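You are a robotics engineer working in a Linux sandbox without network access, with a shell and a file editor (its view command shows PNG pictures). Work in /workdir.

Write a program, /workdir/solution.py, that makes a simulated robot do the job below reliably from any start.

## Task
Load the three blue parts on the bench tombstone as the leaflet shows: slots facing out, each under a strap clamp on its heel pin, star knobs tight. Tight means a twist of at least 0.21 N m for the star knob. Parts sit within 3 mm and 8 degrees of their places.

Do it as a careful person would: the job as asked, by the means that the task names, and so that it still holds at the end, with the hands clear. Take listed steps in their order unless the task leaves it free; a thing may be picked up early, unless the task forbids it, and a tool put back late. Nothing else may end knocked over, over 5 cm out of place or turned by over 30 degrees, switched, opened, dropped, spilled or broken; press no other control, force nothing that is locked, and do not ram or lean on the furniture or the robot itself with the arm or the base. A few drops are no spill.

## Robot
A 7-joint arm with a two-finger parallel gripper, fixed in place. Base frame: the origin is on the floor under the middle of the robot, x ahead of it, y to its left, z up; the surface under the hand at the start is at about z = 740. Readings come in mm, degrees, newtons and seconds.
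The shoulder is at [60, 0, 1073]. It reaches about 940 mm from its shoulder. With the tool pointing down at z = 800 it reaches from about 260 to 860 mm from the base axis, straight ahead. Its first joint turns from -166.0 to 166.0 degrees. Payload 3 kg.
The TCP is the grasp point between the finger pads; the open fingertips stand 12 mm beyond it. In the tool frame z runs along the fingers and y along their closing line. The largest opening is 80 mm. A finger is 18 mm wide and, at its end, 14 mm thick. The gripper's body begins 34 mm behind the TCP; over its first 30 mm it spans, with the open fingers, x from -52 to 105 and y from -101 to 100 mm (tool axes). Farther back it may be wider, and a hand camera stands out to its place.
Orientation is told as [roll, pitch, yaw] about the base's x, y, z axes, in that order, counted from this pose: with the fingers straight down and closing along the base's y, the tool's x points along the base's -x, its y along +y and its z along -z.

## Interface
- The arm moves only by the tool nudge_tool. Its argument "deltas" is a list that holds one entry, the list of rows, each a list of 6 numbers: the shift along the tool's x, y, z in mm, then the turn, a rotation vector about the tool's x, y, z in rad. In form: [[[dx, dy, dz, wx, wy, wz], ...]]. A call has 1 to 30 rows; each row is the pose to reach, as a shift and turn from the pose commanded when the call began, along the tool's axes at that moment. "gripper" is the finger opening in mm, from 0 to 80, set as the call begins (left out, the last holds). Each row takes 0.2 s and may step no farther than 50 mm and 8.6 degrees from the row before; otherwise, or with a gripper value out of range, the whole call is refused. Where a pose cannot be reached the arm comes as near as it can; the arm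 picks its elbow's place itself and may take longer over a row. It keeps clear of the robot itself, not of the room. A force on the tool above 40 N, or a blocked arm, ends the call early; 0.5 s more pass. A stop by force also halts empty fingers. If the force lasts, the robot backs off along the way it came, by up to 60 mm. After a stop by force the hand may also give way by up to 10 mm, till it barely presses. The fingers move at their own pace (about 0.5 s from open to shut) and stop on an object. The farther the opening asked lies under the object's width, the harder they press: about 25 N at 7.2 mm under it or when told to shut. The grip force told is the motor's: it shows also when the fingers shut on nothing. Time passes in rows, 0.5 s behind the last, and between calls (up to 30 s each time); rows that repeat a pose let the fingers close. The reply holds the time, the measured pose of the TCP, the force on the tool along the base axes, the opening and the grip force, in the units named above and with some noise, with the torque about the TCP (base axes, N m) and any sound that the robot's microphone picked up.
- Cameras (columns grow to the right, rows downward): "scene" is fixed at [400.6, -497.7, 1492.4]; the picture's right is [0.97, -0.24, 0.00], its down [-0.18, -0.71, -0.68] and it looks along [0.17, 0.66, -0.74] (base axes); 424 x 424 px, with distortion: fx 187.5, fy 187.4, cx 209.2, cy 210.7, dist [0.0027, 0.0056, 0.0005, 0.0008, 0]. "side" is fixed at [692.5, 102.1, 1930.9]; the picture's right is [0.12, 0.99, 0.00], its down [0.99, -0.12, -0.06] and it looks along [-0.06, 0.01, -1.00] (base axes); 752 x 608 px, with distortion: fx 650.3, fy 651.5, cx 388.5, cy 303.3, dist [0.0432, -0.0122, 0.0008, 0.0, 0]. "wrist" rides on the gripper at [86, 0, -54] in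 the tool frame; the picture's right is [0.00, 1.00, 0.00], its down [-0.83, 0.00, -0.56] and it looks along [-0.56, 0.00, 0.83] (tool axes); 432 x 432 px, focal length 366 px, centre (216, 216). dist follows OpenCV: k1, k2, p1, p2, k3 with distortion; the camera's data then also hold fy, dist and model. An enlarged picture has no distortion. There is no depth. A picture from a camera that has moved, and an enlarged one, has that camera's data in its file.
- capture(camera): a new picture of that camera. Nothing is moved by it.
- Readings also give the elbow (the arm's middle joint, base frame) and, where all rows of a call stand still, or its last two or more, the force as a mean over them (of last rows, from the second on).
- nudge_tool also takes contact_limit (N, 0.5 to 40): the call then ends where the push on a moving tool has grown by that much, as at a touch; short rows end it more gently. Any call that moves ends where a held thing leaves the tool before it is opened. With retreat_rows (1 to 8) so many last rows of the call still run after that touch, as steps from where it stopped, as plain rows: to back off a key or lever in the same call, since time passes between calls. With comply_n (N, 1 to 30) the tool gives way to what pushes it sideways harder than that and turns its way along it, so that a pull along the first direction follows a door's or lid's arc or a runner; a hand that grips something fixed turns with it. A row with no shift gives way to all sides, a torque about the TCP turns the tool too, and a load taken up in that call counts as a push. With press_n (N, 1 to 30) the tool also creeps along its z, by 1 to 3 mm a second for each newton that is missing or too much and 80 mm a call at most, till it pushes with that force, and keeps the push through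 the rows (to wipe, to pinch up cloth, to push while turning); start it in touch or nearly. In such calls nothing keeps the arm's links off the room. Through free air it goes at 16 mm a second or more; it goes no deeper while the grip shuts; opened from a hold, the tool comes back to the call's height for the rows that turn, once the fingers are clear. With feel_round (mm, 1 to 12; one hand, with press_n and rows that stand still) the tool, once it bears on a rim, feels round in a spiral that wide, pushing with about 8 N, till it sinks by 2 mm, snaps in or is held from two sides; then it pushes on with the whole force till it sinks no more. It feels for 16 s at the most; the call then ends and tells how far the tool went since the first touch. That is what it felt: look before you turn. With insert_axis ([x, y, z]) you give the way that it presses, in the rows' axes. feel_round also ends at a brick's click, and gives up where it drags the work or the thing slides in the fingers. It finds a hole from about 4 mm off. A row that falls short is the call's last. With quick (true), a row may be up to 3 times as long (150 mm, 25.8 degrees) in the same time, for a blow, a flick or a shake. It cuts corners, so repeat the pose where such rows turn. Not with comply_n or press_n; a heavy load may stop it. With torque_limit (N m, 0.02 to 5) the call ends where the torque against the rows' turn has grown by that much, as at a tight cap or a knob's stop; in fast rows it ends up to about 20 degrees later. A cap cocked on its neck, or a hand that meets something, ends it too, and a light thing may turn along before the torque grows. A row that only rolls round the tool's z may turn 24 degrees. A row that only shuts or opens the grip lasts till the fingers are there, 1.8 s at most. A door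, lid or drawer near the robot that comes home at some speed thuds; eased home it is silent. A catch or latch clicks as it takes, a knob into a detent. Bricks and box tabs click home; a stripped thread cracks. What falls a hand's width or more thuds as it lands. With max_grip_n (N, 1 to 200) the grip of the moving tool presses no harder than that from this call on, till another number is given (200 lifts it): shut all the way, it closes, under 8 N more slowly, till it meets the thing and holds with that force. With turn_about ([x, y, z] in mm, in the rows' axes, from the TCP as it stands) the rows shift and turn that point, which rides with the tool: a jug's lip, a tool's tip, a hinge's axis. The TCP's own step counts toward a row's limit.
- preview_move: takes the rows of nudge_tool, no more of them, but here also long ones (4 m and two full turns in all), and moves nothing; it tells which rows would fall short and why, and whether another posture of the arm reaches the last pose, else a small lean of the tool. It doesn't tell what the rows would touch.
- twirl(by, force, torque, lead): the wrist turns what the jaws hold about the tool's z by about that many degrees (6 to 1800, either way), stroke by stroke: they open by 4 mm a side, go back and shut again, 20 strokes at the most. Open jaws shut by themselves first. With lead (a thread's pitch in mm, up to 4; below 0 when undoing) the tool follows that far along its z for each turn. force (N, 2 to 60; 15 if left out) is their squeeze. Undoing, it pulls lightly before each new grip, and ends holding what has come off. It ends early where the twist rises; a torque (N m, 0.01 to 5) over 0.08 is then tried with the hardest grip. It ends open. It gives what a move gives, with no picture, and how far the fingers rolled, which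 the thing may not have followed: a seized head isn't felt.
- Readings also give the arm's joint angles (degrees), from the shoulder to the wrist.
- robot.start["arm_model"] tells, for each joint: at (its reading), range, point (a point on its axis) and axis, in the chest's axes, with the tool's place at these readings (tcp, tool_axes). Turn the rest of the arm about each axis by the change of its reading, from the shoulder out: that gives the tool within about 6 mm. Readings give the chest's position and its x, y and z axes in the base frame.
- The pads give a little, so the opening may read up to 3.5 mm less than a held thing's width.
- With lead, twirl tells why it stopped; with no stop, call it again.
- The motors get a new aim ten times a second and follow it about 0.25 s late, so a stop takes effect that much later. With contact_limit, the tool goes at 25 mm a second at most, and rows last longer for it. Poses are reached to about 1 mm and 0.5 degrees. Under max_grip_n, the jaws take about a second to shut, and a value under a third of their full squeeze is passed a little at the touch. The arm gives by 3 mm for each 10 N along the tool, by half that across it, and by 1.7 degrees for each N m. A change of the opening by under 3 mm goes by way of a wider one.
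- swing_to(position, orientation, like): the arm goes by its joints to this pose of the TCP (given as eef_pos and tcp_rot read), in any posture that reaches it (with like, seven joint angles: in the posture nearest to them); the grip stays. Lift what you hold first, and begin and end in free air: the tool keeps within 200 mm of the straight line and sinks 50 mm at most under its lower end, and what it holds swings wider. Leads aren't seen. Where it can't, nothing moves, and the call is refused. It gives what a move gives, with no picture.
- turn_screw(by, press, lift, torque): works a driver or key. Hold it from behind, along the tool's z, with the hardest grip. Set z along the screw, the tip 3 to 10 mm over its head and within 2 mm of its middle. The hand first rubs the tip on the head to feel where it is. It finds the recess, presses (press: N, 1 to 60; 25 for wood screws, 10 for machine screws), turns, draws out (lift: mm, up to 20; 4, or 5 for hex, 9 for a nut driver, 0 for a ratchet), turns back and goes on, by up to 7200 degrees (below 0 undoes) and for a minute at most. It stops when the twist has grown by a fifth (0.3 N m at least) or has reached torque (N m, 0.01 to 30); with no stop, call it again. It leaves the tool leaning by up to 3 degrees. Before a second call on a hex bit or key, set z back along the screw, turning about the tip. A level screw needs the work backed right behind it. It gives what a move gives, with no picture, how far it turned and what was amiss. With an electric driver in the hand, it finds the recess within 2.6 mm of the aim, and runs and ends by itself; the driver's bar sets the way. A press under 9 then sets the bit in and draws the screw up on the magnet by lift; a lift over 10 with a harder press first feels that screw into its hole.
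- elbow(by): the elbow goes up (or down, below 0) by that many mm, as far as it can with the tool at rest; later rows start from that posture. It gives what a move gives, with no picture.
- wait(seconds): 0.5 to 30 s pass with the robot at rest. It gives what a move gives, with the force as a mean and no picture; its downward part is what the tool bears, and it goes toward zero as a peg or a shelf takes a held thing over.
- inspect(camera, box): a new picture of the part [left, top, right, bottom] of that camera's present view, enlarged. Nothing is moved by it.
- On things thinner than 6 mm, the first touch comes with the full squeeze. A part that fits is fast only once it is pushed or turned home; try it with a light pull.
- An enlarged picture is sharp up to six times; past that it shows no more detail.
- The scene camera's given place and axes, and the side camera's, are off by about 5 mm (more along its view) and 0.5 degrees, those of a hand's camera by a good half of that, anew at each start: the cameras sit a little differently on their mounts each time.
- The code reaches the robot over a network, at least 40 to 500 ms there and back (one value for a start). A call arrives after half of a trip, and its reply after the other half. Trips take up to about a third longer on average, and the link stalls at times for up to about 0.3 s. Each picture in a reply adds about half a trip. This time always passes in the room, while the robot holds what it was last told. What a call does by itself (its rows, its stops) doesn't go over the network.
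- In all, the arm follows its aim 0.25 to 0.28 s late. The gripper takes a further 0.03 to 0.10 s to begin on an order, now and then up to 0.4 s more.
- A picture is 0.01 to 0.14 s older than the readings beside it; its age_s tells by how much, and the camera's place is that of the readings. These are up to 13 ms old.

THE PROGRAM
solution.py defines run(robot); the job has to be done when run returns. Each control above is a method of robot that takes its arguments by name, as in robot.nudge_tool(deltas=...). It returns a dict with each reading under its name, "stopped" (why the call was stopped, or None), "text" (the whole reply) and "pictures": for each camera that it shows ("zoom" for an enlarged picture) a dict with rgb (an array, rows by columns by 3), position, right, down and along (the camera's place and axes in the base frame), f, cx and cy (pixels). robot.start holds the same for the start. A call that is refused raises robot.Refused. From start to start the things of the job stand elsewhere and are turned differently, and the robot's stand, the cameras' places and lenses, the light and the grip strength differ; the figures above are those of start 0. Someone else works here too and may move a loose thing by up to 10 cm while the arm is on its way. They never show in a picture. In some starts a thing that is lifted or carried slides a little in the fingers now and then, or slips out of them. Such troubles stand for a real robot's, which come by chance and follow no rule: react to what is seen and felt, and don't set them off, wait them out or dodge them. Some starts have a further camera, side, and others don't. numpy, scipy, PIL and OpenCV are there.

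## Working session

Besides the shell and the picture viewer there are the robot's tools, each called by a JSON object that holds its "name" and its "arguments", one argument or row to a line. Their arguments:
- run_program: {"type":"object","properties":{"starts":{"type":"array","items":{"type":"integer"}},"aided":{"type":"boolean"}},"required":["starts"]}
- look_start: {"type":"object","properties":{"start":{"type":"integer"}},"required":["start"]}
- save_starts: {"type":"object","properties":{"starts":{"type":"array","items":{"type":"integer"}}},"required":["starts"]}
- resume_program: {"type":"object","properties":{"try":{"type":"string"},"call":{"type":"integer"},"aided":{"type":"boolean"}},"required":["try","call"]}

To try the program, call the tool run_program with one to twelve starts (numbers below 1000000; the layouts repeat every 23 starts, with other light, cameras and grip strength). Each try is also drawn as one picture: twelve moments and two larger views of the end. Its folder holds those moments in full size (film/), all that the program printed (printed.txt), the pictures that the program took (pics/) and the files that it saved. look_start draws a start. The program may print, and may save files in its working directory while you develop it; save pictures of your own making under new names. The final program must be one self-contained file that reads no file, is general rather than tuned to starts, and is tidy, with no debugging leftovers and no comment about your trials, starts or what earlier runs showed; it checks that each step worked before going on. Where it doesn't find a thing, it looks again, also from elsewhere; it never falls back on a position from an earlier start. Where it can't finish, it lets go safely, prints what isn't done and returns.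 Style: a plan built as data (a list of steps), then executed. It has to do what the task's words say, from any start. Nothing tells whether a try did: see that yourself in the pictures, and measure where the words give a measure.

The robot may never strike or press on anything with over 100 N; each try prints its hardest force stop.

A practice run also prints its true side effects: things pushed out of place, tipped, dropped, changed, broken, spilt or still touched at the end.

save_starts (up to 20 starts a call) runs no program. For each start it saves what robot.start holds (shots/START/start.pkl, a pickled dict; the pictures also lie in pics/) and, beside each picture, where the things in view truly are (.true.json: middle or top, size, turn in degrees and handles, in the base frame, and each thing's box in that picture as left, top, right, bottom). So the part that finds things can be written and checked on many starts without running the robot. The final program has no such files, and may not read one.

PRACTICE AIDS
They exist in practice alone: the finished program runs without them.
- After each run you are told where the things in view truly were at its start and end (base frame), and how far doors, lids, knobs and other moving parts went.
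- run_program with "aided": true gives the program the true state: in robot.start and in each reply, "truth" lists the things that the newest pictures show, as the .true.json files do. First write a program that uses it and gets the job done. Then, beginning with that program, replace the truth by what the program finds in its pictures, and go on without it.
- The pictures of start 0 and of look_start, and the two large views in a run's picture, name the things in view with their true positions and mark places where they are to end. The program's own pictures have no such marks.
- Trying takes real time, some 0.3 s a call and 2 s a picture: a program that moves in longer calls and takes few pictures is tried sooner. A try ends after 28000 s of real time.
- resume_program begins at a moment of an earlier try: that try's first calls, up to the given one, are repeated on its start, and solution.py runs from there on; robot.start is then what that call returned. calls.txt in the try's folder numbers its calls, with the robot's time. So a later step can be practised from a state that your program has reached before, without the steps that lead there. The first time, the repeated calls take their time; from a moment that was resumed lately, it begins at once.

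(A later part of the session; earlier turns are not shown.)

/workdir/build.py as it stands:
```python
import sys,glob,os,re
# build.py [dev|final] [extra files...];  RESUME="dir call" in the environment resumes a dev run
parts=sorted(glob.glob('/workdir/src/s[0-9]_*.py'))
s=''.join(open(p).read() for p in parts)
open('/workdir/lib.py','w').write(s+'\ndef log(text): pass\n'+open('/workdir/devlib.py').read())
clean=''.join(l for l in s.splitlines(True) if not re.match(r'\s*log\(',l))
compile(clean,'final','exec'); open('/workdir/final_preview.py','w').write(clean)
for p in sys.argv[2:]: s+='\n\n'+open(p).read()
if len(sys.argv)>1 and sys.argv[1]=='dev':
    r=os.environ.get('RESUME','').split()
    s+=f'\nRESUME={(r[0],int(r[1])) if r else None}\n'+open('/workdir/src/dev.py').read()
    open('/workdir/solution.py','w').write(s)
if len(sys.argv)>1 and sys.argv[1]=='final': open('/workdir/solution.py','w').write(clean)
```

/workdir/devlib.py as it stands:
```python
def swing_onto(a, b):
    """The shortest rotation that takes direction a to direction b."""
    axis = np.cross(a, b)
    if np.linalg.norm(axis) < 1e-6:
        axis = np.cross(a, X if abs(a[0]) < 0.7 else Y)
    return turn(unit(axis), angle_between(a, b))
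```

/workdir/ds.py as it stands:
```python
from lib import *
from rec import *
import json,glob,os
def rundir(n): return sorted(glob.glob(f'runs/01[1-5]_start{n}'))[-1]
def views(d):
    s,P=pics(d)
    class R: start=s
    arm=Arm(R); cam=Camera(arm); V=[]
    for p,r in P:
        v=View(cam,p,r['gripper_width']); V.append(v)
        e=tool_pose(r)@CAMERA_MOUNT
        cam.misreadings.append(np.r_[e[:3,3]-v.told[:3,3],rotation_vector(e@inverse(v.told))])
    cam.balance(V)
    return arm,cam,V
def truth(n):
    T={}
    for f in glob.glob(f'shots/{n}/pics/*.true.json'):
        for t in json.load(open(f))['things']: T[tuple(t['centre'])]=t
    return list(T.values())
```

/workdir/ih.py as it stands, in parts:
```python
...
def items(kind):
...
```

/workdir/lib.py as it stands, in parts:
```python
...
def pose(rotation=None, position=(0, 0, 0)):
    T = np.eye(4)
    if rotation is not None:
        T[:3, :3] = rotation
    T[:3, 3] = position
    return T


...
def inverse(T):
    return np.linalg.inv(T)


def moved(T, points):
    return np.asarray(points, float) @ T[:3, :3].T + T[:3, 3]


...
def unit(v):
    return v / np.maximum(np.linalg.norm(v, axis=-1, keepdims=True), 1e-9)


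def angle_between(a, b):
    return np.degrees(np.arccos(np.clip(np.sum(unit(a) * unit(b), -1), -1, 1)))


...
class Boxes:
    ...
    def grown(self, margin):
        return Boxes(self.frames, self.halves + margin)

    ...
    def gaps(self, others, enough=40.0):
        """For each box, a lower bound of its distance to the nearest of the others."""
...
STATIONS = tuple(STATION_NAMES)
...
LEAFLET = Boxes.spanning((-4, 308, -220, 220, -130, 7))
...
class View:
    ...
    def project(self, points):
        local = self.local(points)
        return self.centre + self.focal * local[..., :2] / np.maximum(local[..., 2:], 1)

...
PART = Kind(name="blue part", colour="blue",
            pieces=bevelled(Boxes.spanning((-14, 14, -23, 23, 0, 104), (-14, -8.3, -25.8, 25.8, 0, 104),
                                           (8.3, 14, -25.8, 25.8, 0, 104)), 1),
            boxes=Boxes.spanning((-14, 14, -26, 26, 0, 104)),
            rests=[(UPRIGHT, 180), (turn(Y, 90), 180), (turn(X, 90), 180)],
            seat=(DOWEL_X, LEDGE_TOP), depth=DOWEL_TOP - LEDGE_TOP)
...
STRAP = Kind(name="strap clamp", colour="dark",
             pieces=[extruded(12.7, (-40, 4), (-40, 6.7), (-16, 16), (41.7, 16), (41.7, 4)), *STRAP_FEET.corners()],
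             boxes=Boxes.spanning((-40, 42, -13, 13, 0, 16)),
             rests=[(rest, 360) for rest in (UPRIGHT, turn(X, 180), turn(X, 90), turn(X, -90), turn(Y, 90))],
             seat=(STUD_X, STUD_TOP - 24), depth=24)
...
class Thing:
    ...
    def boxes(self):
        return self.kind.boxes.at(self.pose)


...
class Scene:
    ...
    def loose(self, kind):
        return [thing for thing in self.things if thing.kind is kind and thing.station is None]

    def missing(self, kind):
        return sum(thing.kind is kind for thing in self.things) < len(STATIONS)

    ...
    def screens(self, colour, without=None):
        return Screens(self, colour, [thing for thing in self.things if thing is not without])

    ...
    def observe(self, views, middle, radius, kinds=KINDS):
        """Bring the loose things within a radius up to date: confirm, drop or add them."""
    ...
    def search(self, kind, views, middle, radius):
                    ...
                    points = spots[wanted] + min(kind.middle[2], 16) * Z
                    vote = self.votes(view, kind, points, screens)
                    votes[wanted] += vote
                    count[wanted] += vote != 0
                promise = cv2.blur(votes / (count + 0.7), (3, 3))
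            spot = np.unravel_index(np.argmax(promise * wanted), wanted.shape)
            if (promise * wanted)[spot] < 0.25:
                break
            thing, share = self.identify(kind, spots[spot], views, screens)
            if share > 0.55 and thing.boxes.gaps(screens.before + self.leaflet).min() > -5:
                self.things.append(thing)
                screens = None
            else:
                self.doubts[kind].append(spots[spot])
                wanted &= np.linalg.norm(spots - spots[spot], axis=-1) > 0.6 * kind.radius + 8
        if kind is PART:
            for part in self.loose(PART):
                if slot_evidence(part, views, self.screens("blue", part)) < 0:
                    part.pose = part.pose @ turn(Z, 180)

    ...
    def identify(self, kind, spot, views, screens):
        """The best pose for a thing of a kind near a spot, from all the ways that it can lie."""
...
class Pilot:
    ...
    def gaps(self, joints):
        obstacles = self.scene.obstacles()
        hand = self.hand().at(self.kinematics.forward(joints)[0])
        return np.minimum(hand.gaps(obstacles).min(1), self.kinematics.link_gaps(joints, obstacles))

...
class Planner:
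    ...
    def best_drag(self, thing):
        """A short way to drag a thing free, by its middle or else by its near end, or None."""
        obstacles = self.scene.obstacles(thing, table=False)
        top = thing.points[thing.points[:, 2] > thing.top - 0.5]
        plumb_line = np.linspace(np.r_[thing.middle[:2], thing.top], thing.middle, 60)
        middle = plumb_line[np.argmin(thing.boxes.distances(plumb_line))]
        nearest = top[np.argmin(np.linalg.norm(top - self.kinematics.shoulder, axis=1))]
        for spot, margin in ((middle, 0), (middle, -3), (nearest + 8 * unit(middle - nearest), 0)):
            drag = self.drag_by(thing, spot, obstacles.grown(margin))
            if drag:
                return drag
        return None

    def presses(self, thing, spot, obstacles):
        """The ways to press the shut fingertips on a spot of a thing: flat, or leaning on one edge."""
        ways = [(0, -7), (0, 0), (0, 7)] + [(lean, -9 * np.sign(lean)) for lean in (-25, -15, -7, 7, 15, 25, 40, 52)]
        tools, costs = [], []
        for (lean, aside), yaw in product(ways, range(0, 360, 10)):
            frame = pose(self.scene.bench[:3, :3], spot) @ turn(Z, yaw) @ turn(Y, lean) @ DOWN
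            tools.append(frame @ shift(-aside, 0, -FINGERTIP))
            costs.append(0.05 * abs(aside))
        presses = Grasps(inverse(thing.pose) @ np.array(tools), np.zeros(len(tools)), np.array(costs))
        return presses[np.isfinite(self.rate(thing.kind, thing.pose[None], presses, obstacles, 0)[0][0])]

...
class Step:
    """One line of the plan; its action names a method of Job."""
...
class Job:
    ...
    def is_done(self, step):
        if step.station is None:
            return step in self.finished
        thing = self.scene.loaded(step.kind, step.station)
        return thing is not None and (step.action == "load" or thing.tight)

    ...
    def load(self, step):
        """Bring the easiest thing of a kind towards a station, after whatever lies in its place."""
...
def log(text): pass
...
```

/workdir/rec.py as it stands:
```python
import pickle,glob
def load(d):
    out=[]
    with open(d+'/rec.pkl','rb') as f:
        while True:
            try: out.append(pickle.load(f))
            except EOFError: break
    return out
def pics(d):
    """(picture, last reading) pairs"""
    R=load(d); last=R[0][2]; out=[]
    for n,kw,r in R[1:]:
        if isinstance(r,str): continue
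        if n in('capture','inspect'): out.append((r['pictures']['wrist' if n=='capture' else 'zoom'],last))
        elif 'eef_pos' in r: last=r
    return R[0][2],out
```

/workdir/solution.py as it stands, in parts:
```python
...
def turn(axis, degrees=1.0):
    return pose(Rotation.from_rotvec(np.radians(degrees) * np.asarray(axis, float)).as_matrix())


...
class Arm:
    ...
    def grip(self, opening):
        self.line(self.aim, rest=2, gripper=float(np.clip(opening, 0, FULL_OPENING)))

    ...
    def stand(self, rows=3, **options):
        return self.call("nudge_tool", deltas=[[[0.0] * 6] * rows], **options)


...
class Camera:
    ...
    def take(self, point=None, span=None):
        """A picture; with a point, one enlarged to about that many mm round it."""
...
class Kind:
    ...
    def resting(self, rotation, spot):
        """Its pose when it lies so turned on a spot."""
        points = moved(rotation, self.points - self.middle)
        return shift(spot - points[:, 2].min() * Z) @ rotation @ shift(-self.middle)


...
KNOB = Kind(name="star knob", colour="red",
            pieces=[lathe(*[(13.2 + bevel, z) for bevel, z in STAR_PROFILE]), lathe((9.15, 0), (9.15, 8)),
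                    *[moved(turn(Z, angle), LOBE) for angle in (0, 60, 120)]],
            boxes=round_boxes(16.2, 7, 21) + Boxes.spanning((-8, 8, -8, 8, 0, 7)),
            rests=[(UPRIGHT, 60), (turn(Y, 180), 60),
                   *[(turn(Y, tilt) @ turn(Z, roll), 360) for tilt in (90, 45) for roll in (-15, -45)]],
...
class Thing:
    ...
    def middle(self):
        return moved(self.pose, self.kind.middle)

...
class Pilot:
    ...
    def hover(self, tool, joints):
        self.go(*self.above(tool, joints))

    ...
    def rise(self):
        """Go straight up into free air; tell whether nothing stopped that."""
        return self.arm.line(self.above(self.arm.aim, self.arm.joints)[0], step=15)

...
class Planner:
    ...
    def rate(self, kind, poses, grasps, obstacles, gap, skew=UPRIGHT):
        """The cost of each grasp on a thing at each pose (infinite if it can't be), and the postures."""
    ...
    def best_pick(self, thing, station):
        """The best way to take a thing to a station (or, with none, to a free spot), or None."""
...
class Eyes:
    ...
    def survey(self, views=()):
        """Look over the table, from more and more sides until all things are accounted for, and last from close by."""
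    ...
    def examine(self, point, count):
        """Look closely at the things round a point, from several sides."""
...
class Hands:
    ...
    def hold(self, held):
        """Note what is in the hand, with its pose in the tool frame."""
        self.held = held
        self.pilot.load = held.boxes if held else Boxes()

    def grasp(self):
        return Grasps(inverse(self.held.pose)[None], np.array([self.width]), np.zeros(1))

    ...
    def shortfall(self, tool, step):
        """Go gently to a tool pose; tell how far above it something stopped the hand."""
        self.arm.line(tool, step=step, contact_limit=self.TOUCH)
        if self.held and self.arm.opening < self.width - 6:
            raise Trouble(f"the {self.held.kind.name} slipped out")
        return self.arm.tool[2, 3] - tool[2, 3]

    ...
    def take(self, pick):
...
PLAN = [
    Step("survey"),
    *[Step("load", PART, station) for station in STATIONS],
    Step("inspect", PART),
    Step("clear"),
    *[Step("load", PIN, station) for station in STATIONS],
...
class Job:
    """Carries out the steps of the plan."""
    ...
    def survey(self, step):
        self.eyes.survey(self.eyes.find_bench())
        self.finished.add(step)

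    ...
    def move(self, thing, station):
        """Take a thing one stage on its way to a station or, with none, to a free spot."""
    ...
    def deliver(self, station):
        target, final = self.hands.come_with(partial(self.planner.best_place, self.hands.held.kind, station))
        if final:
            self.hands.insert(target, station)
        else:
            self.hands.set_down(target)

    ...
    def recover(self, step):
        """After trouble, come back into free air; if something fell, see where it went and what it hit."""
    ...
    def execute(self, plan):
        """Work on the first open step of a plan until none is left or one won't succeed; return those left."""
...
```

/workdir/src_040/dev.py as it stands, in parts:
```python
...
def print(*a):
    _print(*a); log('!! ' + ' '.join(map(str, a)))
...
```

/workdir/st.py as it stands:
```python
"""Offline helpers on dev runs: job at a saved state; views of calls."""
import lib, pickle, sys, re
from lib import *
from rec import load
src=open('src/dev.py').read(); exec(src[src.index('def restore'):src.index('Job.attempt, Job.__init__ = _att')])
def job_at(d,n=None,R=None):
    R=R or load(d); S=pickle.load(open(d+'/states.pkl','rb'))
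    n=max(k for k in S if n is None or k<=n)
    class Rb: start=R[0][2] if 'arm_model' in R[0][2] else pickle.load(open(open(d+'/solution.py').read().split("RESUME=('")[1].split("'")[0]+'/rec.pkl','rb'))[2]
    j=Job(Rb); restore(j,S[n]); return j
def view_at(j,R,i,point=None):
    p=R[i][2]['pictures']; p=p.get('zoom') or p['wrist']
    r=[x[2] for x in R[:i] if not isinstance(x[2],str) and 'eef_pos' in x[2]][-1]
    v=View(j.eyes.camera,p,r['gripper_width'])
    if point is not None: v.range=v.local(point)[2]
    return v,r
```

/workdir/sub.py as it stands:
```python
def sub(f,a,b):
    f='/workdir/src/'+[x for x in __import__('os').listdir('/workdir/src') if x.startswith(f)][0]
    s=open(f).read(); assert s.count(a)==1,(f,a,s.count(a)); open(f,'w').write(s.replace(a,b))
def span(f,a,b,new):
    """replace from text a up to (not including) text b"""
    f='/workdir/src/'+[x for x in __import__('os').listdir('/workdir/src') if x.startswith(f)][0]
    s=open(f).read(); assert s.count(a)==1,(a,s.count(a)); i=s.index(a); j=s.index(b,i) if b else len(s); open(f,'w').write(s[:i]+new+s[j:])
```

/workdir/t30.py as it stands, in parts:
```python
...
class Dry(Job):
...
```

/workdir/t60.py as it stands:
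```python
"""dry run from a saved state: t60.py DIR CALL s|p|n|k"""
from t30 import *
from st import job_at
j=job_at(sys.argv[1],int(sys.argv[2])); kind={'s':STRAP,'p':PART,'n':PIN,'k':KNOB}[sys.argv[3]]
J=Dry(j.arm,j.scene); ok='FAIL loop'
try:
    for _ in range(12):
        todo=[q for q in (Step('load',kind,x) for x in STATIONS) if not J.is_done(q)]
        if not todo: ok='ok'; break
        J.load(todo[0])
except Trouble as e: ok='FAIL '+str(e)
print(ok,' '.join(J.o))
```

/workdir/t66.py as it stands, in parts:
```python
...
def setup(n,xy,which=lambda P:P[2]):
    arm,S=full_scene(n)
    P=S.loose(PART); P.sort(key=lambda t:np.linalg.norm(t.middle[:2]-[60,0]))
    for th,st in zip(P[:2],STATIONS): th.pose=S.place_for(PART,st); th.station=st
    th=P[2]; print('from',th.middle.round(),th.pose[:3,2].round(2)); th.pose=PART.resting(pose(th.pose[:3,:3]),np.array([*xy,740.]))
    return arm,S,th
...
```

```bash
cd /workdir && export OMP_NUM_THREADS=1 OPENBLAS_NUM_THREADS=1 && python3 - <<'E'
from sub import *
sub('s6','''        for spot, margin in ((middle, 0), (middle, -3), (nearest + 8 * unit(middle - nearest), 0)):
''','''        inward = unit(middle - nearest)
        for spot, margin in ((middle, 0), (middle, -3), (nearest + 8 * inward, 0), (nearest + 2 * inward, -2)):
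''')
sub('s6','''        ways = [(0, -7), (0, 0), (0, 7)] + [(lean, -9 * np.sign(lean)) for lean in (-25, -15, -7, 7, 15, 25, 40, 52)]
''','''        leans = (-25, -15, -7, 7, 15, 25, 32, 40, 46, 52)
        ways = [(0, -7), (0, 0), (0, 7)] + [(lean, -9 * np.sign(lean)) for lean in leans]
''')
E
python3 build.py >/dev/null; cat > t67.py <<'E'
from t66 import *
for n,xy in ((10,(940,291)),(4,(786,613))):
    arm,S,th=setup(n,xy); J=Dry(arm,S); ok='FAIL loop'; t=time.time()
    try:
        for _ in range(8):
            todo=[q for q in (Step('load',PART,x) for x in STATIONS) if not J.is_done(q)]
            if not todo: ok='ok'; break
            J.load(todo[0])
    except Trouble as e: ok='FAIL '+str(e)
    print(ok,' '.join(J.o),round(time.time()-t))
E
python3 t67.py; for s in 0 1 20 18 2 9; do echo == $s; grep -n "cannot be reached\|is to be seen" runs/041_start$s/printed.txt | head -1; grep "\[call" runs/041_start$s/log.txt | tail -2 | cut -c1-200; done
```

```text
from [863. 333. 766.] [ 0.95 -0.3  -0.  ]
ok drag75 [30>60 t90>0] [8>8 t0>180] 30
from [753. 538. 766.] [0.18 0.98 0.  ]
ok drag62 [45>45 t90>0] [8>8 t0>0] 25
== 0
   [call 346]
   [call 350]
== 1
   [call 451]
   [call 453]
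== 20
   [call 1370]
   [call 1374]
== 18
   [call 819]
   [call 819]
== 2
   [call 1000]
   [call 1078]
== 9
   [call 909]
   [call 909]
```

```bash
cd /workdir && export OMP_NUM_THREADS=1 OPENBLAS_NUM_THREADS=1 && for a in "0 340 n" "1 445 n" "20 1360 s"; do set -- $a; echo == $a; timeout 250 python3 t60.py runs/041_start$1 $2 $3; done; cat t33.py; cat t50.py; cat lg.sh
```

```text
== 0 340 n
FAIL the heel pin cannot be reached 
== 1 445 n
FAIL the heel pin cannot be reached 
== 20 1360 s
FAIL the strap clamp cannot be reached 
from rec import load
import numpy as np, cv2, sys
from PIL import Image
R=load(sys.argv[1]); ims=[]
for i in range(int(sys.argv[2]),int(sys.argv[3])):
    if R[i][0] in('inspect','capture'):
        p=R[i][2]['pictures']; p=p.get('zoom') or p['wrist']; ims.append(cv2.resize(p['rgb'],(700,700),interpolation=cv2.INTER_CUBIC))
print(len(ims))
while len(ims)%2: ims.append(ims[0]*0)
Image.fromarray(np.vstack([np.hstack(ims[i:i+2]) for i in range(0,len(ims),2)])).save('v/t33.png')
from st import *
import replay,lib
d=sys.argv[1]; n=int(sys.argv[2]); R=load(d); j=job_at(d,n,R)
f=replay.Fake.__new__(replay.Fake); f.R=R; f.start=R[0][2]; f.i=n+1; j.arm.robot=f
lib.log=print
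j.eyes.inspect()
for t in j.scene.loose(STRAP):
    print(t.middle.round(1),rotation_vector(inverse(j.scene.bench)@t.pose).round(1))
    p=j.planner.best_pick(t,0.0); print(p and (p.cost,p.grasp.frames[0][:3,3],angle_between(p.tool[:3,2],-Z)))
#!/bin/bash
# condensed log
grep -v "^  firm\|^  slid\|entry off\|^  gripped" runs/$1/log.txt | sed 's/  */ /g; s/\[ /[/g' | awk '/^ \[call/{printf " %s",$0; next}{printf "\n%s",$0}' | cut -c1-${2:-170}
```

```bash
cd /workdir && for s in 18 2 9; do echo == $s; ./lg.sh 041_start$s 220 | tail -22 | head -16; done
```

```text
== 18
 doubt strap clamp [766. -61. 740.]
 doubt strap clamp [614. 51. 887.]
 doubt strap clamp [610. 159. 887.]
load strap clamp at the right station (1680 s)  [call 740]
!! load strap clamp at the right station: no strap clamp is to be seen
load strap clamp at the right station (1680 s)  [call 740]
survey knob [456 -84 751] 0 | knob [560 -347 751] 0 | knob [636 -404 751] 0
survey knob [456 -83 751] 0 | knob [560 -347 751] 0 | knob [636 -404 751] 0
survey knob [456 -84 751] 0 | knob [560 -346 751] 0 | knob [636 -404 751] 0
 doubt strap clamp [766. -61. 740.]
 doubt strap clamp [614. 51. 887.]
 doubt strap clamp [610. 159. 887.]
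load strap clamp at the right station (1852 s)  [call 819]
!! load strap clamp at the right station: no strap clamp is to be seen
load strap clamp at the right station (1852 s)  [call 819]
survey knob [456 -84 751] 0 | knob [560 -346 751] 0 | knob [636 -404 751] 0
== 2
 doubt strap clamp [549. -336. 887.]
load strap clamp at the right station (1838 s)  [call 923]
!! load strap clamp at the right station: no strap clamp is to be seen
load strap clamp at the right station (1838 s)  [call 923]
survey knob [614 -420 751] 0 | knob [249 -677 751] 0 | knob [453 -598 754] 47
survey knob [614 -421 751] 0 | knob [249 -678 751] 0 | knob [453 -598 754] 47
survey knob [614 -421 751] 0 | knob [249 -678 751] 0 | knob [453 -599 754] 47
 doubt strap clamp [513. -639. 740.]
 doubt strap clamp [479. -633. 740.]
 doubt strap clamp [541. -328. 887.]
load strap clamp at the right station (1984 s)  [call 1000]
!! load strap clamp at the right station: no strap clamp is to be seen
load strap clamp at the right station (1984 s)  [call 1000]
survey knob [614 -420 751] 0 | knob [249 -677 751] 0 | knob [453 -598 754] 47
survey knob [614 -420 751] 0 | knob [249 -677 751] 0 | knob [453 -598 754] 47
survey knob [614 -420 751] 0 | knob [249 -677 751] 0 | knob [453 -598 754] 47
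== 9
 doubt strap clamp [614. -3. 887.]
 doubt strap clamp [630. -207. 740.]
 doubt strap clamp [606. 85. 887.]
load strap clamp at the right station (1854 s)  [call 832]
!! load strap clamp at the right station: no strap clamp is to be seen
load strap clamp at the right station (1854 s)  [call 832]
survey knob [734 -211 751] 0 | knob [735 -121 751] 0 | knob [674 -317 751] 0
survey knob [734 -211 751] 0 | knob [735 -121 751] 0 | knob [674 -317 750] 0
survey knob [734 -211 751] 0 | knob [735 -121 751] 0 | knob [674 -317 751] 0
 doubt strap clamp [614. -3. 887.]
 doubt strap clamp [606. 85. 887.]
 doubt strap clamp [622. -175. 740.]
load strap clamp at the right station (2019 s)  [call 909]
!! load strap clamp at the right station: no strap clamp is to be seen
load strap clamp at the right station (2019 s)  [call 909]
survey knob [734 -211 751] 0 | knob [735 -121 751] 0 | knob [674 -317 751] 0
```

```bash
cd /workdir && export OMP_NUM_THREADS=1 OPENBLAS_NUM_THREADS=1 && cat > t68.py <<'E'
from st import *
import cv2
from PIL import Image
cases=[(18,740,819,(783,-54,748)),(2,923,1000,(511,-641,748)),(9,832,909,(628,-215,772))]
rows=[]; out={}
for s,a,b,p in cases:
    d=f'runs/041_start{s}'; R=load(d); j=job_at(d,a,R); p=np.array(p,float); V=[]
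    for i in range(a,b):
        if R[i][0] in('inspect','capture'):
            v,_=view_at(j,R,i,p if R[i][0]=='inspect' else None); V.append((R[i][0],v))
    near=[v for k,v in V if k=='inspect' and np.linalg.norm(v.project(p)-216)<70][:4]
    print(s,len(V),len(near),moved(inverse(j.scene.bench),p).round())
    ims=[v.rgb.astype(np.uint8)[66:366,66:366] for v in near]
    while len(ims)<4: ims.append(ims[0]*0)
    rows.append(np.hstack(ims))
    for k,v in V: v.camera.arm=None
    out[s]=(j.scene,V,near,p)
Image.fromarray(np.vstack(rows)).save('v/m.png')
pickle.dump(out,open('v/lost.pkl','wb'))
E
python3 t68.py
```

```text
18 37 4 [ 183. -114.    8.]
2 37 4 [ 214. -252.    8.]
9 37 3 [  28. -225.   32.]
```

View /workdir/v/m.png

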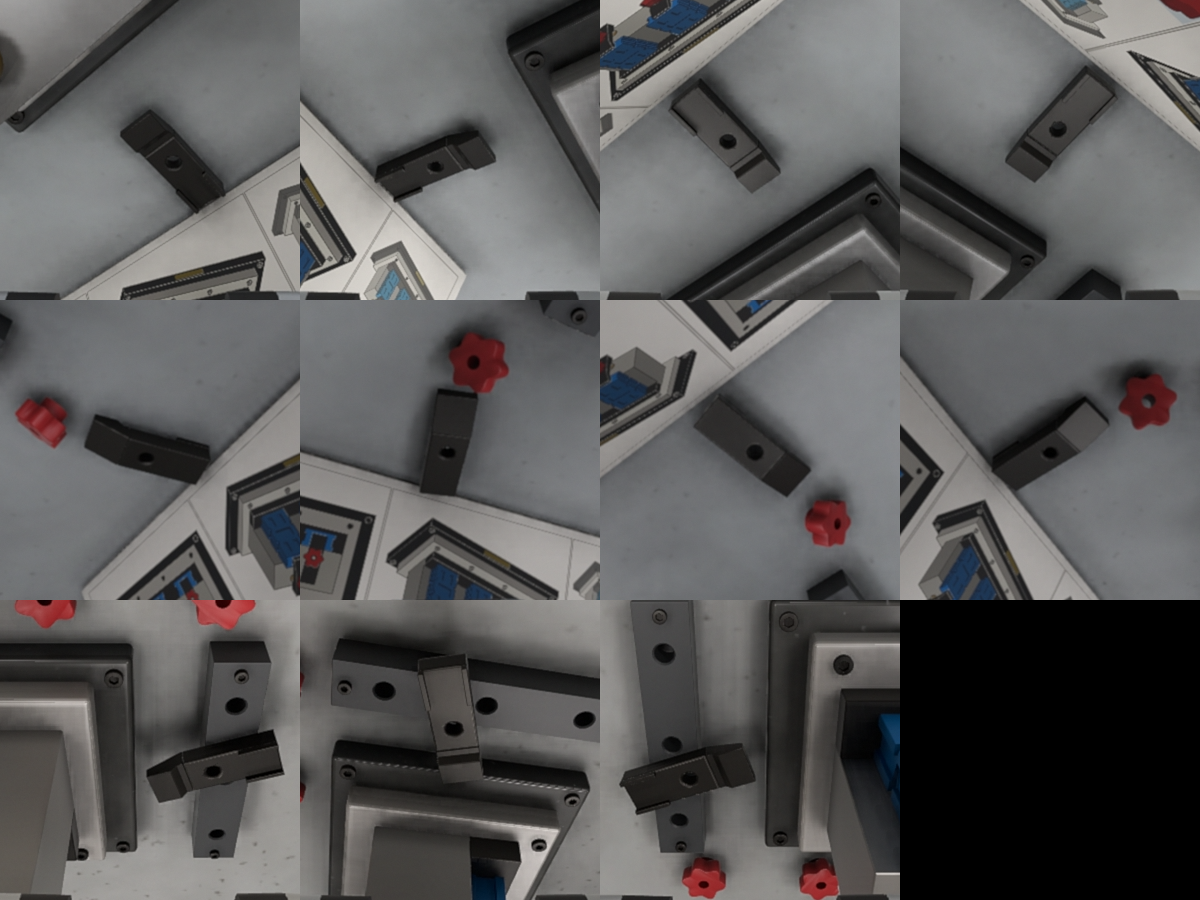

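```bash
cd /workdir && export OMP_NUM_THREADS=1 OPENBLAS_NUM_THREADS=1 && cat > t69.py <<'E'
from lib import *
import pickle,time
D=pickle.load(open('v/lost.pkl','rb'))
for s,(S,V,near,p) in D.items():
    sc=S.screens('dark'); print(s,[ (t.kind.name[-4:],t.station) for t in S.things])
    for name,views in (('close',near),('far',[v for k,v in V if k=='capture'])):
      for z in (740,761.5):
        for off in ((0,0),(12,-12)):
          th,share=S.identify(STRAP,np.r_[p[:2]+off,z],views,sc)
          if th: print('  ',name,z,off,round(share,2),(th.middle-p).round(),round(angle_between(th.pose[:3,2],Z)),'gap fix',th.boxes.gaps(sc.before).min().round(1),'leaflet',th.boxes.gaps(S.leaflet).min().round(1))
E
python3 t69.py
```

```text
18 [('knob', None), ('knob', None), ('knob', None), ('part', 0.0), ('part', 90.0), ('part', -90.0), (' pin', 0.0), (' pin', 90.0), (' pin', -90.0), ('lamp', 0.0), ('lamp', 90.0)]
   close 740 (0, 0) 0.85 [ 0. -0.  0.] 180 gap fix 40.0 leaflet -21.5
   close 740 (12, -12) 0.85 [ 0. -0.  0.] 180 gap fix 40.0 leaflet -21.5
   close 761.5 (0, 0) 0.68 [ 4. -0.  0.] 180 gap fix 40.0 leaflet -25.0
   close 761.5 (12, -12) 0.68 [ 4. -0.  0.] 180 gap fix 40.0 leaflet -25.0
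   far 740 (0, 0) 0.96 [ 0. -1. -0.] 180 gap fix 40.0 leaflet -21.5
   far 740 (12, -12) 0.96 [ 0. -1. -0.] 180 gap fix 40.0 leaflet -21.5
   far 761.5 (0, 0) 0.96 [ 0. -1. -0.] 180 gap fix 40.0 leaflet -21.5
   far 761.5 (12, -12) 0.96 [ 0. -1. -0.] 180 gap fix 40.0 leaflet -21.5
2 [('knob', None), ('knob', None), ('part', 0.0), ('part', 90.0), ('part', -90.0), (' pin', 0.0), (' pin', 90.0), (' pin', -90.0), ('lamp', 0.0), ('lamp', 90.0), ('knob', None)]
   close 740 (0, 0) 0.74 [-0. -0.  0.] 0 gap fix 13.1 leaflet -19.5
   close 740 (12, -12) 0.74 [-0. -0.  0.] 0 gap fix 13.1 leaflet -19.5
   close 761.5 (0, 0) 0.63 [-0. -0.  0.] 1 gap fix 13.1 leaflet -19.5
   close 761.5 (12, -12) 0.51 [0. 0. 0.] 180 gap fix 12.7 leaflet -19.1
   far 740 (0, 0) 0.89 [ 0. -0.  0.] 0 gap fix 13.4 leaflet -19.8
   far 740 (12, -12) 0.9 [ 0. -0.  0.] 0 gap fix 13.6 leaflet -19.9
   far 761.5 (0, 0) 0.9 [ 0. -0.  0.] 0 gap fix 13.6 leaflet -19.9
   far 761.5 (12, -12) 0.9 [ 0. -0.  0.] 0 gap fix 13.6 leaflet -19.9
9 [('knob', None), ('knob', None), ('knob', None), ('part', 0.0), ('part', 90.0), ('part', -90.0), (' pin', 0.0), (' pin', 90.0), (' pin', -90.0), ('lamp', 0.0), ('lamp', 90.0)]
   close 761.5 (0, 0) 0.71 [ 0.  0. -0.] 178 gap fix 2.4 leaflet 40.0
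   close 761.5 (12, -12) 0.71 [ 0.  0. -0.] 178 gap fix 2.4 leaflet 40.0
   far 761.5 (0, 0) 0.6 [ 1. -0. -2.] 180 gap fix 0.5 leaflet 40.0
   far 761.5 (12, -12) 0.57 [ 1. -0. -2.] 180 gap fix 0.5 leaflet 40.0
```

```bash
cd /workdir && export OMP_NUM_THREADS=1 OPENBLAS_NUM_THREADS=1 && cat > t70.py <<'E'
from lib import *
import pickle,time
from PIL import Image
D=pickle.load(open('v/lost.pkl','rb')); rows=[]
for s,(S,V,near,p) in D.items():
    board=S.leaflet.frames[0]@inverse(LEAFLET.frames[0]); ims=[]
    vs=[v for k,v in V if k=='capture']; mid=moved(board,[120,0,0]); vs.sort(key=lambda v:np.linalg.norm(v.project(mid)-216))
    for v in (near[:2] if s!=9 else vs[2:4])+vs[:2]:
        im=np.ascontiguousarray(v.rgb.astype(np.uint8))
        P=v.project(moved(board,[[0,-210,0],[0,210,0],[300,210,0],[300,-210,0]]))
        cv2.polylines(im,[P.astype(np.int32)],True,(0,255,0),1); ims.append(im)
    rows.append(np.hstack(ims)); print(s,moved(inverse(S.bench),board[:3,3]).round())
Image.fromarray(np.vstack(rows)).save('v/m.png')
E
python3 t70.py
```

```text
18 [ 211. -194.    0.]
2 [ 244. -218.    0.]
9 [ 228. -257.    0.]
```

View /workdir/v/m.png

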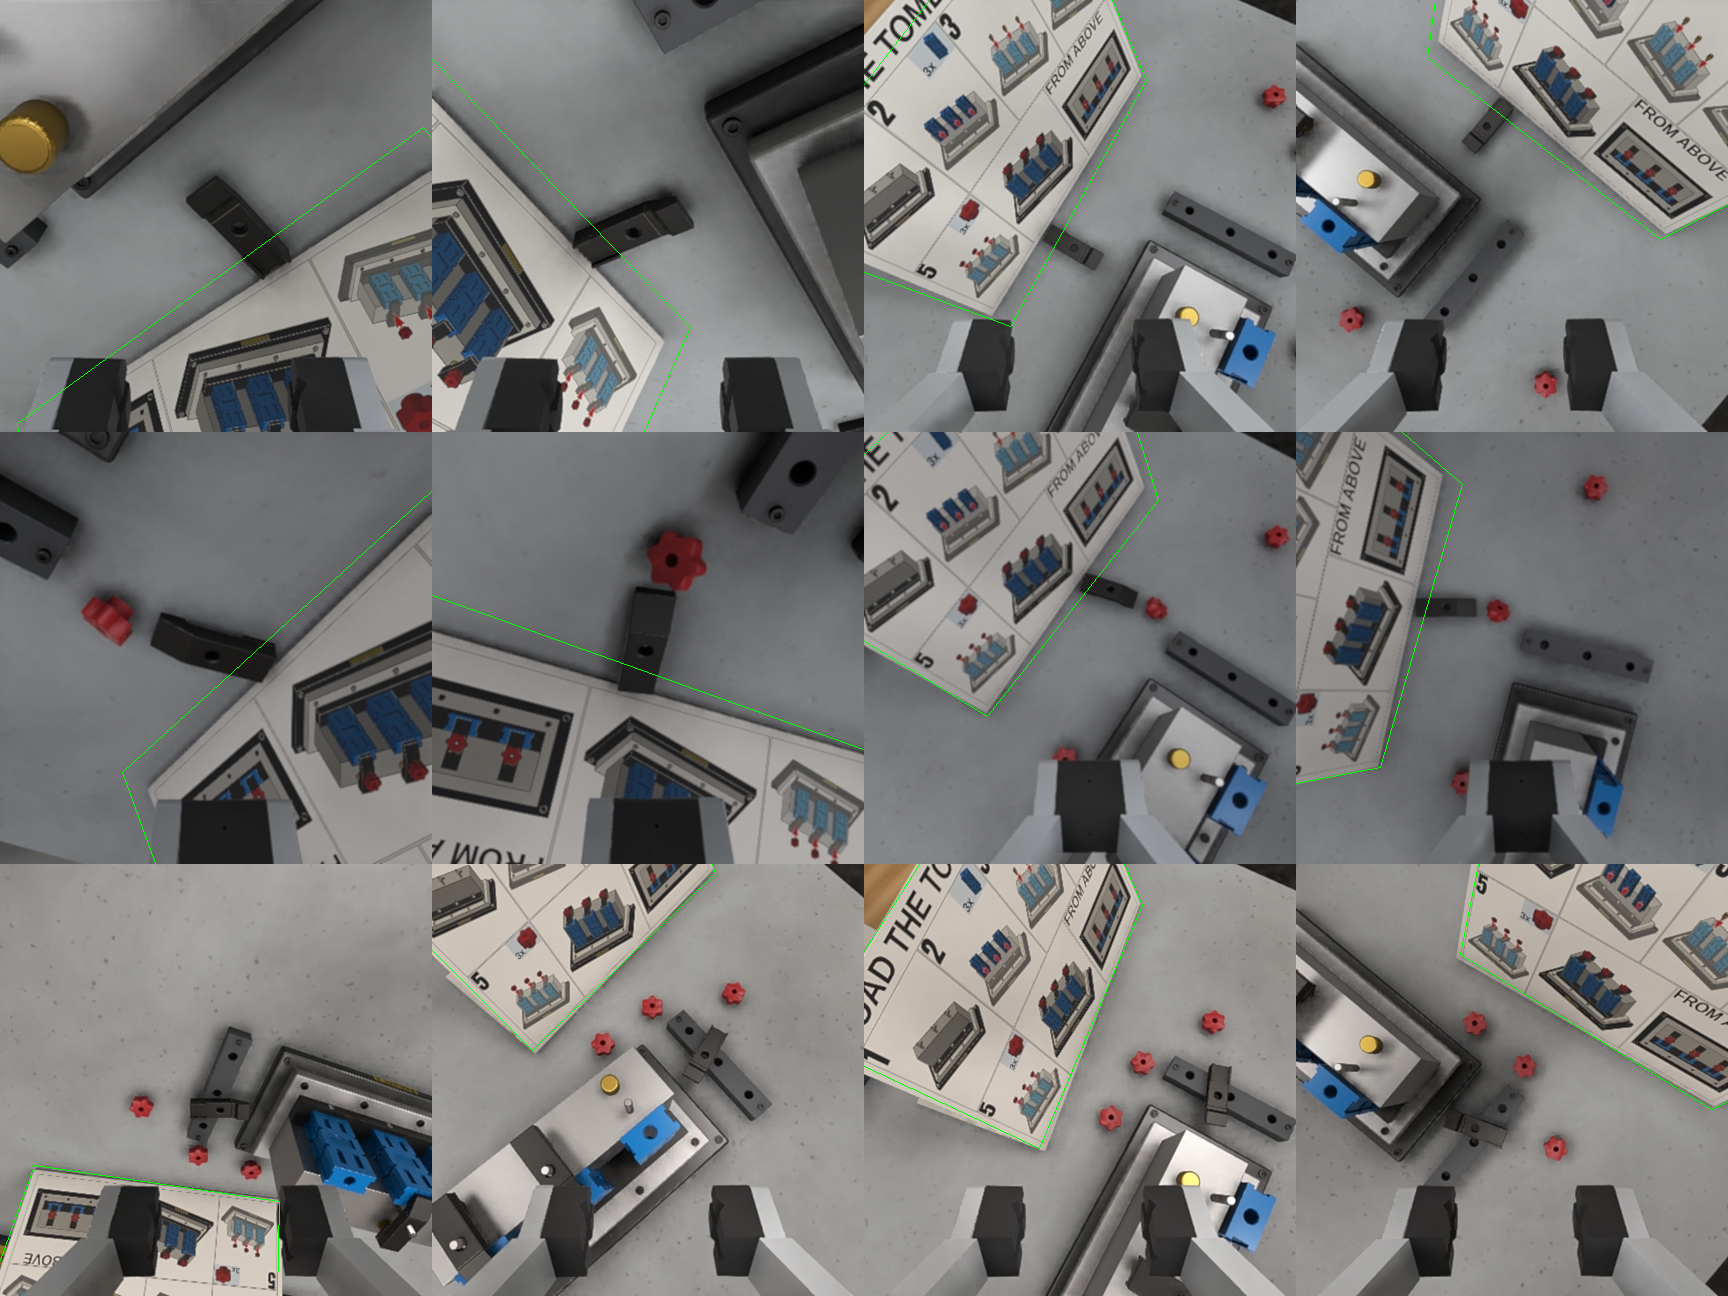

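```bash
cd /workdir && export OMP_NUM_THREADS=1 OPENBLAS_NUM_THREADS=1 && python3 - <<'E'
from sub import *
sub('s4','''            thing, share = self.identify(kind, spots[spot], views, screens)
            if share > 0.55 and thing.boxes.gaps(screens.before + self.leaflet).min() > -5:
                self.things.append(thing)
                screens = None
            else:
                self.doubts[kind].append(spots[spot])
                wanted &= np.linalg.norm(spots - spots[spot], axis=-1) > 0.6 * kind.radius + 8
''','''            apart = np.linalg.norm(spots - spots[spot], axis=-1)
            # What is seen beside a plate may be the end of a thing that lies on top of it.
            supports = spots[apart <= kind.radius * self.missing(kind)][:, 2]
            for level in np.unique([spots[spot][2], supports.max()]):
                thing, share = self.identify(kind, np.r_[spots[spot][:2], level], views, screens)
                if share > 0.55 and thing.boxes.gaps(screens.before + self.leaflet.grown(-20)).min() > -5:
                    self.things.append(thing)
                    screens = None
                    break
            else:
                self.doubts[kind].append(spots[spot])
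                wanted &= apart > 0.6 * kind.radius + 8
''')
E
python3 build.py >/dev/null; cat > t71.py <<'E'
from t30 import *
D=pickle.load(open('v/lost.pkl','rb'))
for s,(S,V,near,p) in D.items():
    d=f'runs/041_start{s}'
    from st import job_at
    j=job_at(d,{18:740,2:923,9:832}[s]); S=j.scene; t=time.time()
    S.observe([v for k,v in V if k=='capture'][:8],S.bench[:3,3],2000); print(s,'first sweep',[(t.middle-p).round() for t in S.loose(STRAP)],round(time.time()-t))
    S.observe(near,p,125); print('  close',[(t.middle-p).round() for t in S.loose(STRAP)])
    J=Dry(j.arm,S); ok='FAIL loop'
    try:
        for _ in range(8):
            todo=[q for q in (Step('load',STRAP,x) for x in STATIONS) if not J.is_done(q)]
            if not todo: ok='ok'; break
            J.load(todo[0])
    except Trouble as e: ok='FAIL '+str(e)
    print('  ',ok,' '.join(J.o))
E
python3 t71.py; cat x4.py; cat x3.py; cat src/dev.py; cat t8.py
```

```text
18 first sweep [array([-0., -0., -0.])] 6
  close [array([ 0., -0.,  0.])]
   ok drag50 [8>8 t180>180] [30>60 t180>90] [60>30 t90>0]
2 first sweep [array([-0., -0., -0.])] 5
  close [array([-0., -0.,  0.])]
   ok [15>15 t0>0]
9 first sweep [] 7
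  close [array([ 0.,  0., -0.])]
   ok [2>0 t178>180] [30>60 t180>90] [60>30 t90>0]
# ==== practice only: let things go on their way, to try the recovery ====
_go = Pilot.go
_drops = dict(count=0, last=None)
def _dropping_go(self, tool, joints):
    job = _drops["job"]; held = job.hands.held
    rng = _drops.setdefault("rng", np.random.default_rng(int(abs(job.scene.bench[0, 3] if job.scene.bench is not None else 0) * 1e4) + int(self.arm.joints[0] ** 2 * 1e3))) if held else None
    near = held and np.abs(moved(inverse(job.scene.bench), tool[:3, 3])[:2] / [90, 130]).max() < 1
    loaded = sum(t.station is not None for t in job.scene.things)
    if not near or _drops["last"] == loaded or held.kind.name not in DROP_KINDS:
        return _go(self, tool, joints)
    _drops["last"] = loaded
    if rng.random() > DROP_SHARE:
        return _go(self, tool, joints)
    legs = []
    self.follow = lambda begin, end, tool=None: legs.append((begin, end))
    try:
        _go(self, tool, joints)
    finally:
        del self.follow
    share = min(rng.uniform(0.35, 1.1), 0.999) * len(legs)
    for begin, end in legs[:int(share)]:
        self.follow(begin, end)
    begin, end = legs[int(share)]
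    self.follow(begin, begin + (share % 1) * (end - begin))
    self.arm.line(self.arm.aim @ turn(np.r_[rng.normal(0, 4, 2), 0]), contact_limit=5)
    _drops["count"] += 1
    log(f"  TEST DROP {held.kind.name} at {moved(inverse(job.scene.bench), self.arm.tool[:3, 3]).round()}")
    self.arm.grip(self.arm.opening + 12); self.arm.stand(3); self.arm.line(shift(30 * Z) @ self.arm.aim); self.arm.grip(0)
    raise Trouble("test drop")
Pilot.go = _dropping_go
DROP_KINDS, DROP_SHARE = ("blue part", "heel pin", "strap clamp", "star knob"), 0.65
def run(robot):
    global print
    job = _drops["job"] = Job(robot)
    say, print = print, lambda *a: log("!! " + " ".join(map(str, a)))
    undone = job.execute([step for step in PLAN if step.action != "tighten"])
    say(f"{_drops['count']} test drops;", f"stuck at {undone[0]}" if undone else "all loaded")
TRIES_PER_STEP = 10
def run(robot):
    job = Job(robot)
    print([str(s) for s in job.execute([Step("load", PART, s) for s in STATIONS] + [Step("inspect", PART)])])


# ==== development only: record every call for offline replay ====
import pickle as _pickle, time as _time
_run = run
_logf = open('log.txt', 'w')
def log(text):
    _logf.write(text and text + '\n'); _logf.flush()
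_print = print
def print(*a):
    _print(*a); log('!! ' + ' '.join(map(str, a)))
class _Recorder:
    def __init__(self, robot):
        self._r = robot; self.start = robot.start; self.Refused = robot.Refused
        self.count = 0
        self._f = open('rec.pkl', 'wb'); self._put(('start', {}, robot.start))
    def _put(self, x):
        _pickle.dump(x, self._f); self._f.flush()
    def __getattr__(self, name):
        def f(**kw):
            self.count += 1
            try: r = getattr(self._r, name)(**kw)
            except self.Refused as e:
                self._put((name, kw, str(e))); raise
            self._put((name, kw, r)); return r
        return f
def run(robot):
    _run(_Recorder(robot))

_attempt, _init = Job.attempt, Job.__init__
_states = {}
def _att(self, step):
    T = lambda t: t and (t.kind.name, t.pose.copy(), t.station, t.tight)
    c = self.eyes.camera; a = self.arm
    _states[a.robot.count] = dict(bench=self.scene.bench, leaflet=(self.scene.leaflet.frames, self.scene.leaflet.halves), things=[T(t) for t in self.scene.things],
        camera=(c.correction, c.bias, c.white), finished=[PLAN.index(s) for s in self.finished if s in PLAN], held=T(self.hands.held), width=self.hands.width,
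        reading={k: v for k, v in a.reading.items() if k != 'pictures'}, aim=a.aim, troubled=self.troubled)
    _pickle.dump(_states, open('states.pkl', 'wb')); log(f'   [call {a.robot.count}]')
    _attempt(self, step)
def _in(self, robot):
    if not RESUME: return _init(self, robot)
    d, n = RESUME
    robot.start = _pickle.load(open(f'/workdir/{d}/rec.pkl', 'rb'))[2]
    _init(self, robot); restore(self, _pickle.load(open(f'/workdir/{d}/states.pkl', 'rb'))[n])
def restore(self, s):
    K = {k.name: k for k in KINDS}; T = lambda t: t and Thing(K[t[0]], *t[1:]); c = self.eyes.camera
    self.scene.bench = s['bench']; self.scene.leaflet = Boxes(*s['leaflet']); self.scene.things = [T(t) for t in s['things']]
    c.correction, c.bias, c.white = s['camera']; self.finished = {PLAN[i] for i in s['finished']}
    self.hands.hold(T(s['held'])); self.hands.width = s['width']; self.arm.note(s['reading']); self.arm.aim = s['aim']; self.troubled = s['troubled']
Job.attempt, Job.__init__ = _att, _in
from ds import *
import time,sys,lib
B=pickle.load(open('benches.pkl','rb')); L=pickle.load(open('leaflets.pkl','rb'))
def scene_of(n):
    arm,cam,V=views(rundir(n)); b,cam.correction=B[n]
    for v in V: v.place()
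    S=Scene(); S.bench=b; S.leaflet=LEAFLET.at(L[n]); return arm,S,V[-13:]
if __name__=='__main__':
  for n in map(int,sys.argv[1:]):
    arm,S,V=scene_of(n)
    t=time.time(); S.observe(V,S.bench[:3,3],2000); t=time.time()-t
    T=truth(n); o=[]; used=set()
    for th in S.things:
        c=[x for x in T if x['name']==th.kind.name]; x=min(c,key=lambda x:np.linalg.norm(th.middle-x['centre']))
        d=th.middle-x['centre']; sc=S.screens(th.kind.colour,th); q=fit(th,S.witnesses(th.middle,V,sc),sc,(1.5,),ON_ITS_SUPPORT)[1]
        tilt=angle_between(th.pose[:3,2],Z)
        dy=(heading(th.pose[:3,0])-x['yaw']-90+180)%360-180 if th.kind in(PART,STRAP) and x['tilt']==0 else 0
        used.add(id(x))
        ev=slot_evidence(th,V,sc) if th.kind is PART else 9
        if np.linalg.norm(d)>2.2 or abs(dy)>3 or abs(tilt-x['tilt'])>3 or q<0.6: o.append(f"{th.kind.name[-5:]} d={d.round(1)} dy={dy:.0f} tilt={tilt:.0f}/{x['tilt']} q={q:.2f} ev={ev:.2f}")
    print(n,len(S.things),'missing',[(x['name'],x['centre']) for x in T if id(x) not in used],f'{t:.0f}s'); 
    for l in o: print('    ',l)
    pickle.dump([(th.kind.name,th.pose) for th in S.things],open(f'v/things{n}.pkl','wb'))
```

```bash
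cd /workdir && export OMP_NUM_THREADS=1 OPENBLAS_NUM_THREADS=1 && timeout 550 python3 t8.py $(seq 0 22) 2>&1 | cut -c1-150
```

```text
(no output)
```

```bash
cd /workdir && cat > x5.py <<'E'
# ==== practice only: put things on the bar, the pallet or the leaflet, to try the recovery ====
def _put(job, kind, spot, yaw, fall):
    picks = [p for p in (job.planner.best_pick(t, None) for t in job.scene.loose(kind) if t.pose[2, 2] > 0.9) if p]
    thing = min(picks, key=lambda p: p.cost).thing
    job.eyes.examine(thing.middle, 2)
    thing = job.scene.near(thing.middle, 130)[0]
    job.hands.take(job.planner.best_pick(thing, None))
    obstacles = job.scene.obstacles(table=False)
    for up in range(fall, 120, 4):
        poses = np.array([kind.resting(pose(job.scene.bench[:3, :3]) @ turn(Z, yaw + more), spot + up * Z) for more in (0, 180, 20, 200)])
        costs, postures = job.planner.rate(kind, poses, job.hands.grasp(), obstacles, 4)
        if np.isfinite(costs.min()):
            break
    best = np.argmin(costs[:, 0])
    tool = poses[best] @ inverse(job.hands.held.pose)
    job.pilot.hover(tool, postures[best, 0]); job.hands.shortfall(tool, 8)
    job.hands.hold(None); job.arm.grip(job.arm.opening + 10); job.arm.stand(4); job.pilot.rise()
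    log(f"  TEST PUT {kind.name} at {spot.round()} up {up}")

def _fetch(job, kind, spot):
    job.eyes.survey()
    for _ in range(6):
        try:
            if job.troubled:
                job.troubled = False
                job.recover(PLAN[1])
            if job.hands.held:
                job.deliver(None); return "fetched"
            if job.scene.missing(kind):
                return "NOT FOUND"
            thing = min(job.scene.loose(kind), key=lambda t: np.linalg.norm(t.middle - spot))
            log(f"   [call {job.arm.robot.count}] fetching {thing.middle.round()}")
            job.move(thing, None)
            if thing not in job.scene.things:
                return "fetched"
        except Trouble as trouble:
            log(f"!! {trouble}"); job.troubled = True
    return "STUCK"

def run(robot):
    global print
    job = Job(robot)
    say, print = print, lambda *a: log("!! " + " ".join(map(str, a)))
    job.execute(PLAN[:1])
    if any(np.linalg.norm(t.middle[:2] - [60, 0]) > 850 and t.pose[2, 2] < 0.5 for t in job.scene.loose(PART)):
        return say("parts left:", [str(s) for s in job.execute(PLAN[:5])])
    rng = np.random.default_rng(int(abs(job.scene.bench[0, 3]) * 1e3))
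    board = job.scene.leaflet.frames[0] @ inverse(LEAFLET.frames[0])
    foot = min((moved(board, [25, y, 0]) for y in range(-190, 191, 20)), key=lambda p: np.linalg.norm(p[:2] - [60, 0]))
    tests = [(STRAP, moved(job.scene.bench, [rng.uniform(-40, 50), -235, 21.5]), rng.uniform(40, 140), 3),
             (STRAP, moved(job.scene.bench, [rng.uniform(-40, 100), 300, 26]), rng.uniform(0, 180), 4),
             (KNOB, foot, 0, 12), (STRAP, foot, rng.uniform(0, 180), 12)]
    for kind, spot, yaw, fall in tests:
        try:
            _put(job, kind, spot, yaw, fall)
            say(kind.name, moved(inverse(job.scene.bench), spot).round(), _fetch(job, kind, spot))
        except Exception as trouble:
            say("harness:", trouble)
            job.recover(PLAN[1])
            if job.hands.held:
                job.deliver(None)
E
python3 build.py dev x5.py; cat build.py
```

```text
import sys,glob,os,re
# build.py [dev|final] [extra files...];  RESUME="dir call" in the environment resumes a dev run
parts=sorted(glob.glob('/workdir/src/s[0-9]_*.py'))
s=''.join(open(p).read() for p in parts)
open('/workdir/lib.py','w').write(s+'\ndef log(text): pass\n'+open('/workdir/devlib.py').read())
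clean=''.join(l for l in s.splitlines(True) if not re.match(r'\s*log\(',l))
compile(clean,'final','exec'); open('/workdir/final_preview.py','w').write(clean)
for p in sys.argv[2:]: s+='\n\n'+open(p).read()
if len(sys.argv)>1 and sys.argv[1]=='dev':
    r=os.environ.get('RESUME','').split()
    s+=f'\nRESUME={(r[0],int(r[1])) if r else None}\n'+open('/workdir/src/dev.py').read()
    open('/workdir/solution.py','w').write(s)
if len(sys.argv)>1 and sys.argv[1]=='final': open('/workdir/solution.py','w').write(clean)
```

```bash
cd /workdir && export OMP_NUM_THREADS=1 OPENBLAS_NUM_THREADS=1 && (nohup python3 -u t8.py $(seq 22 -1 0) > v/t8.out 2>&1 &) ; sleep 1
```

```text
(no output)
```

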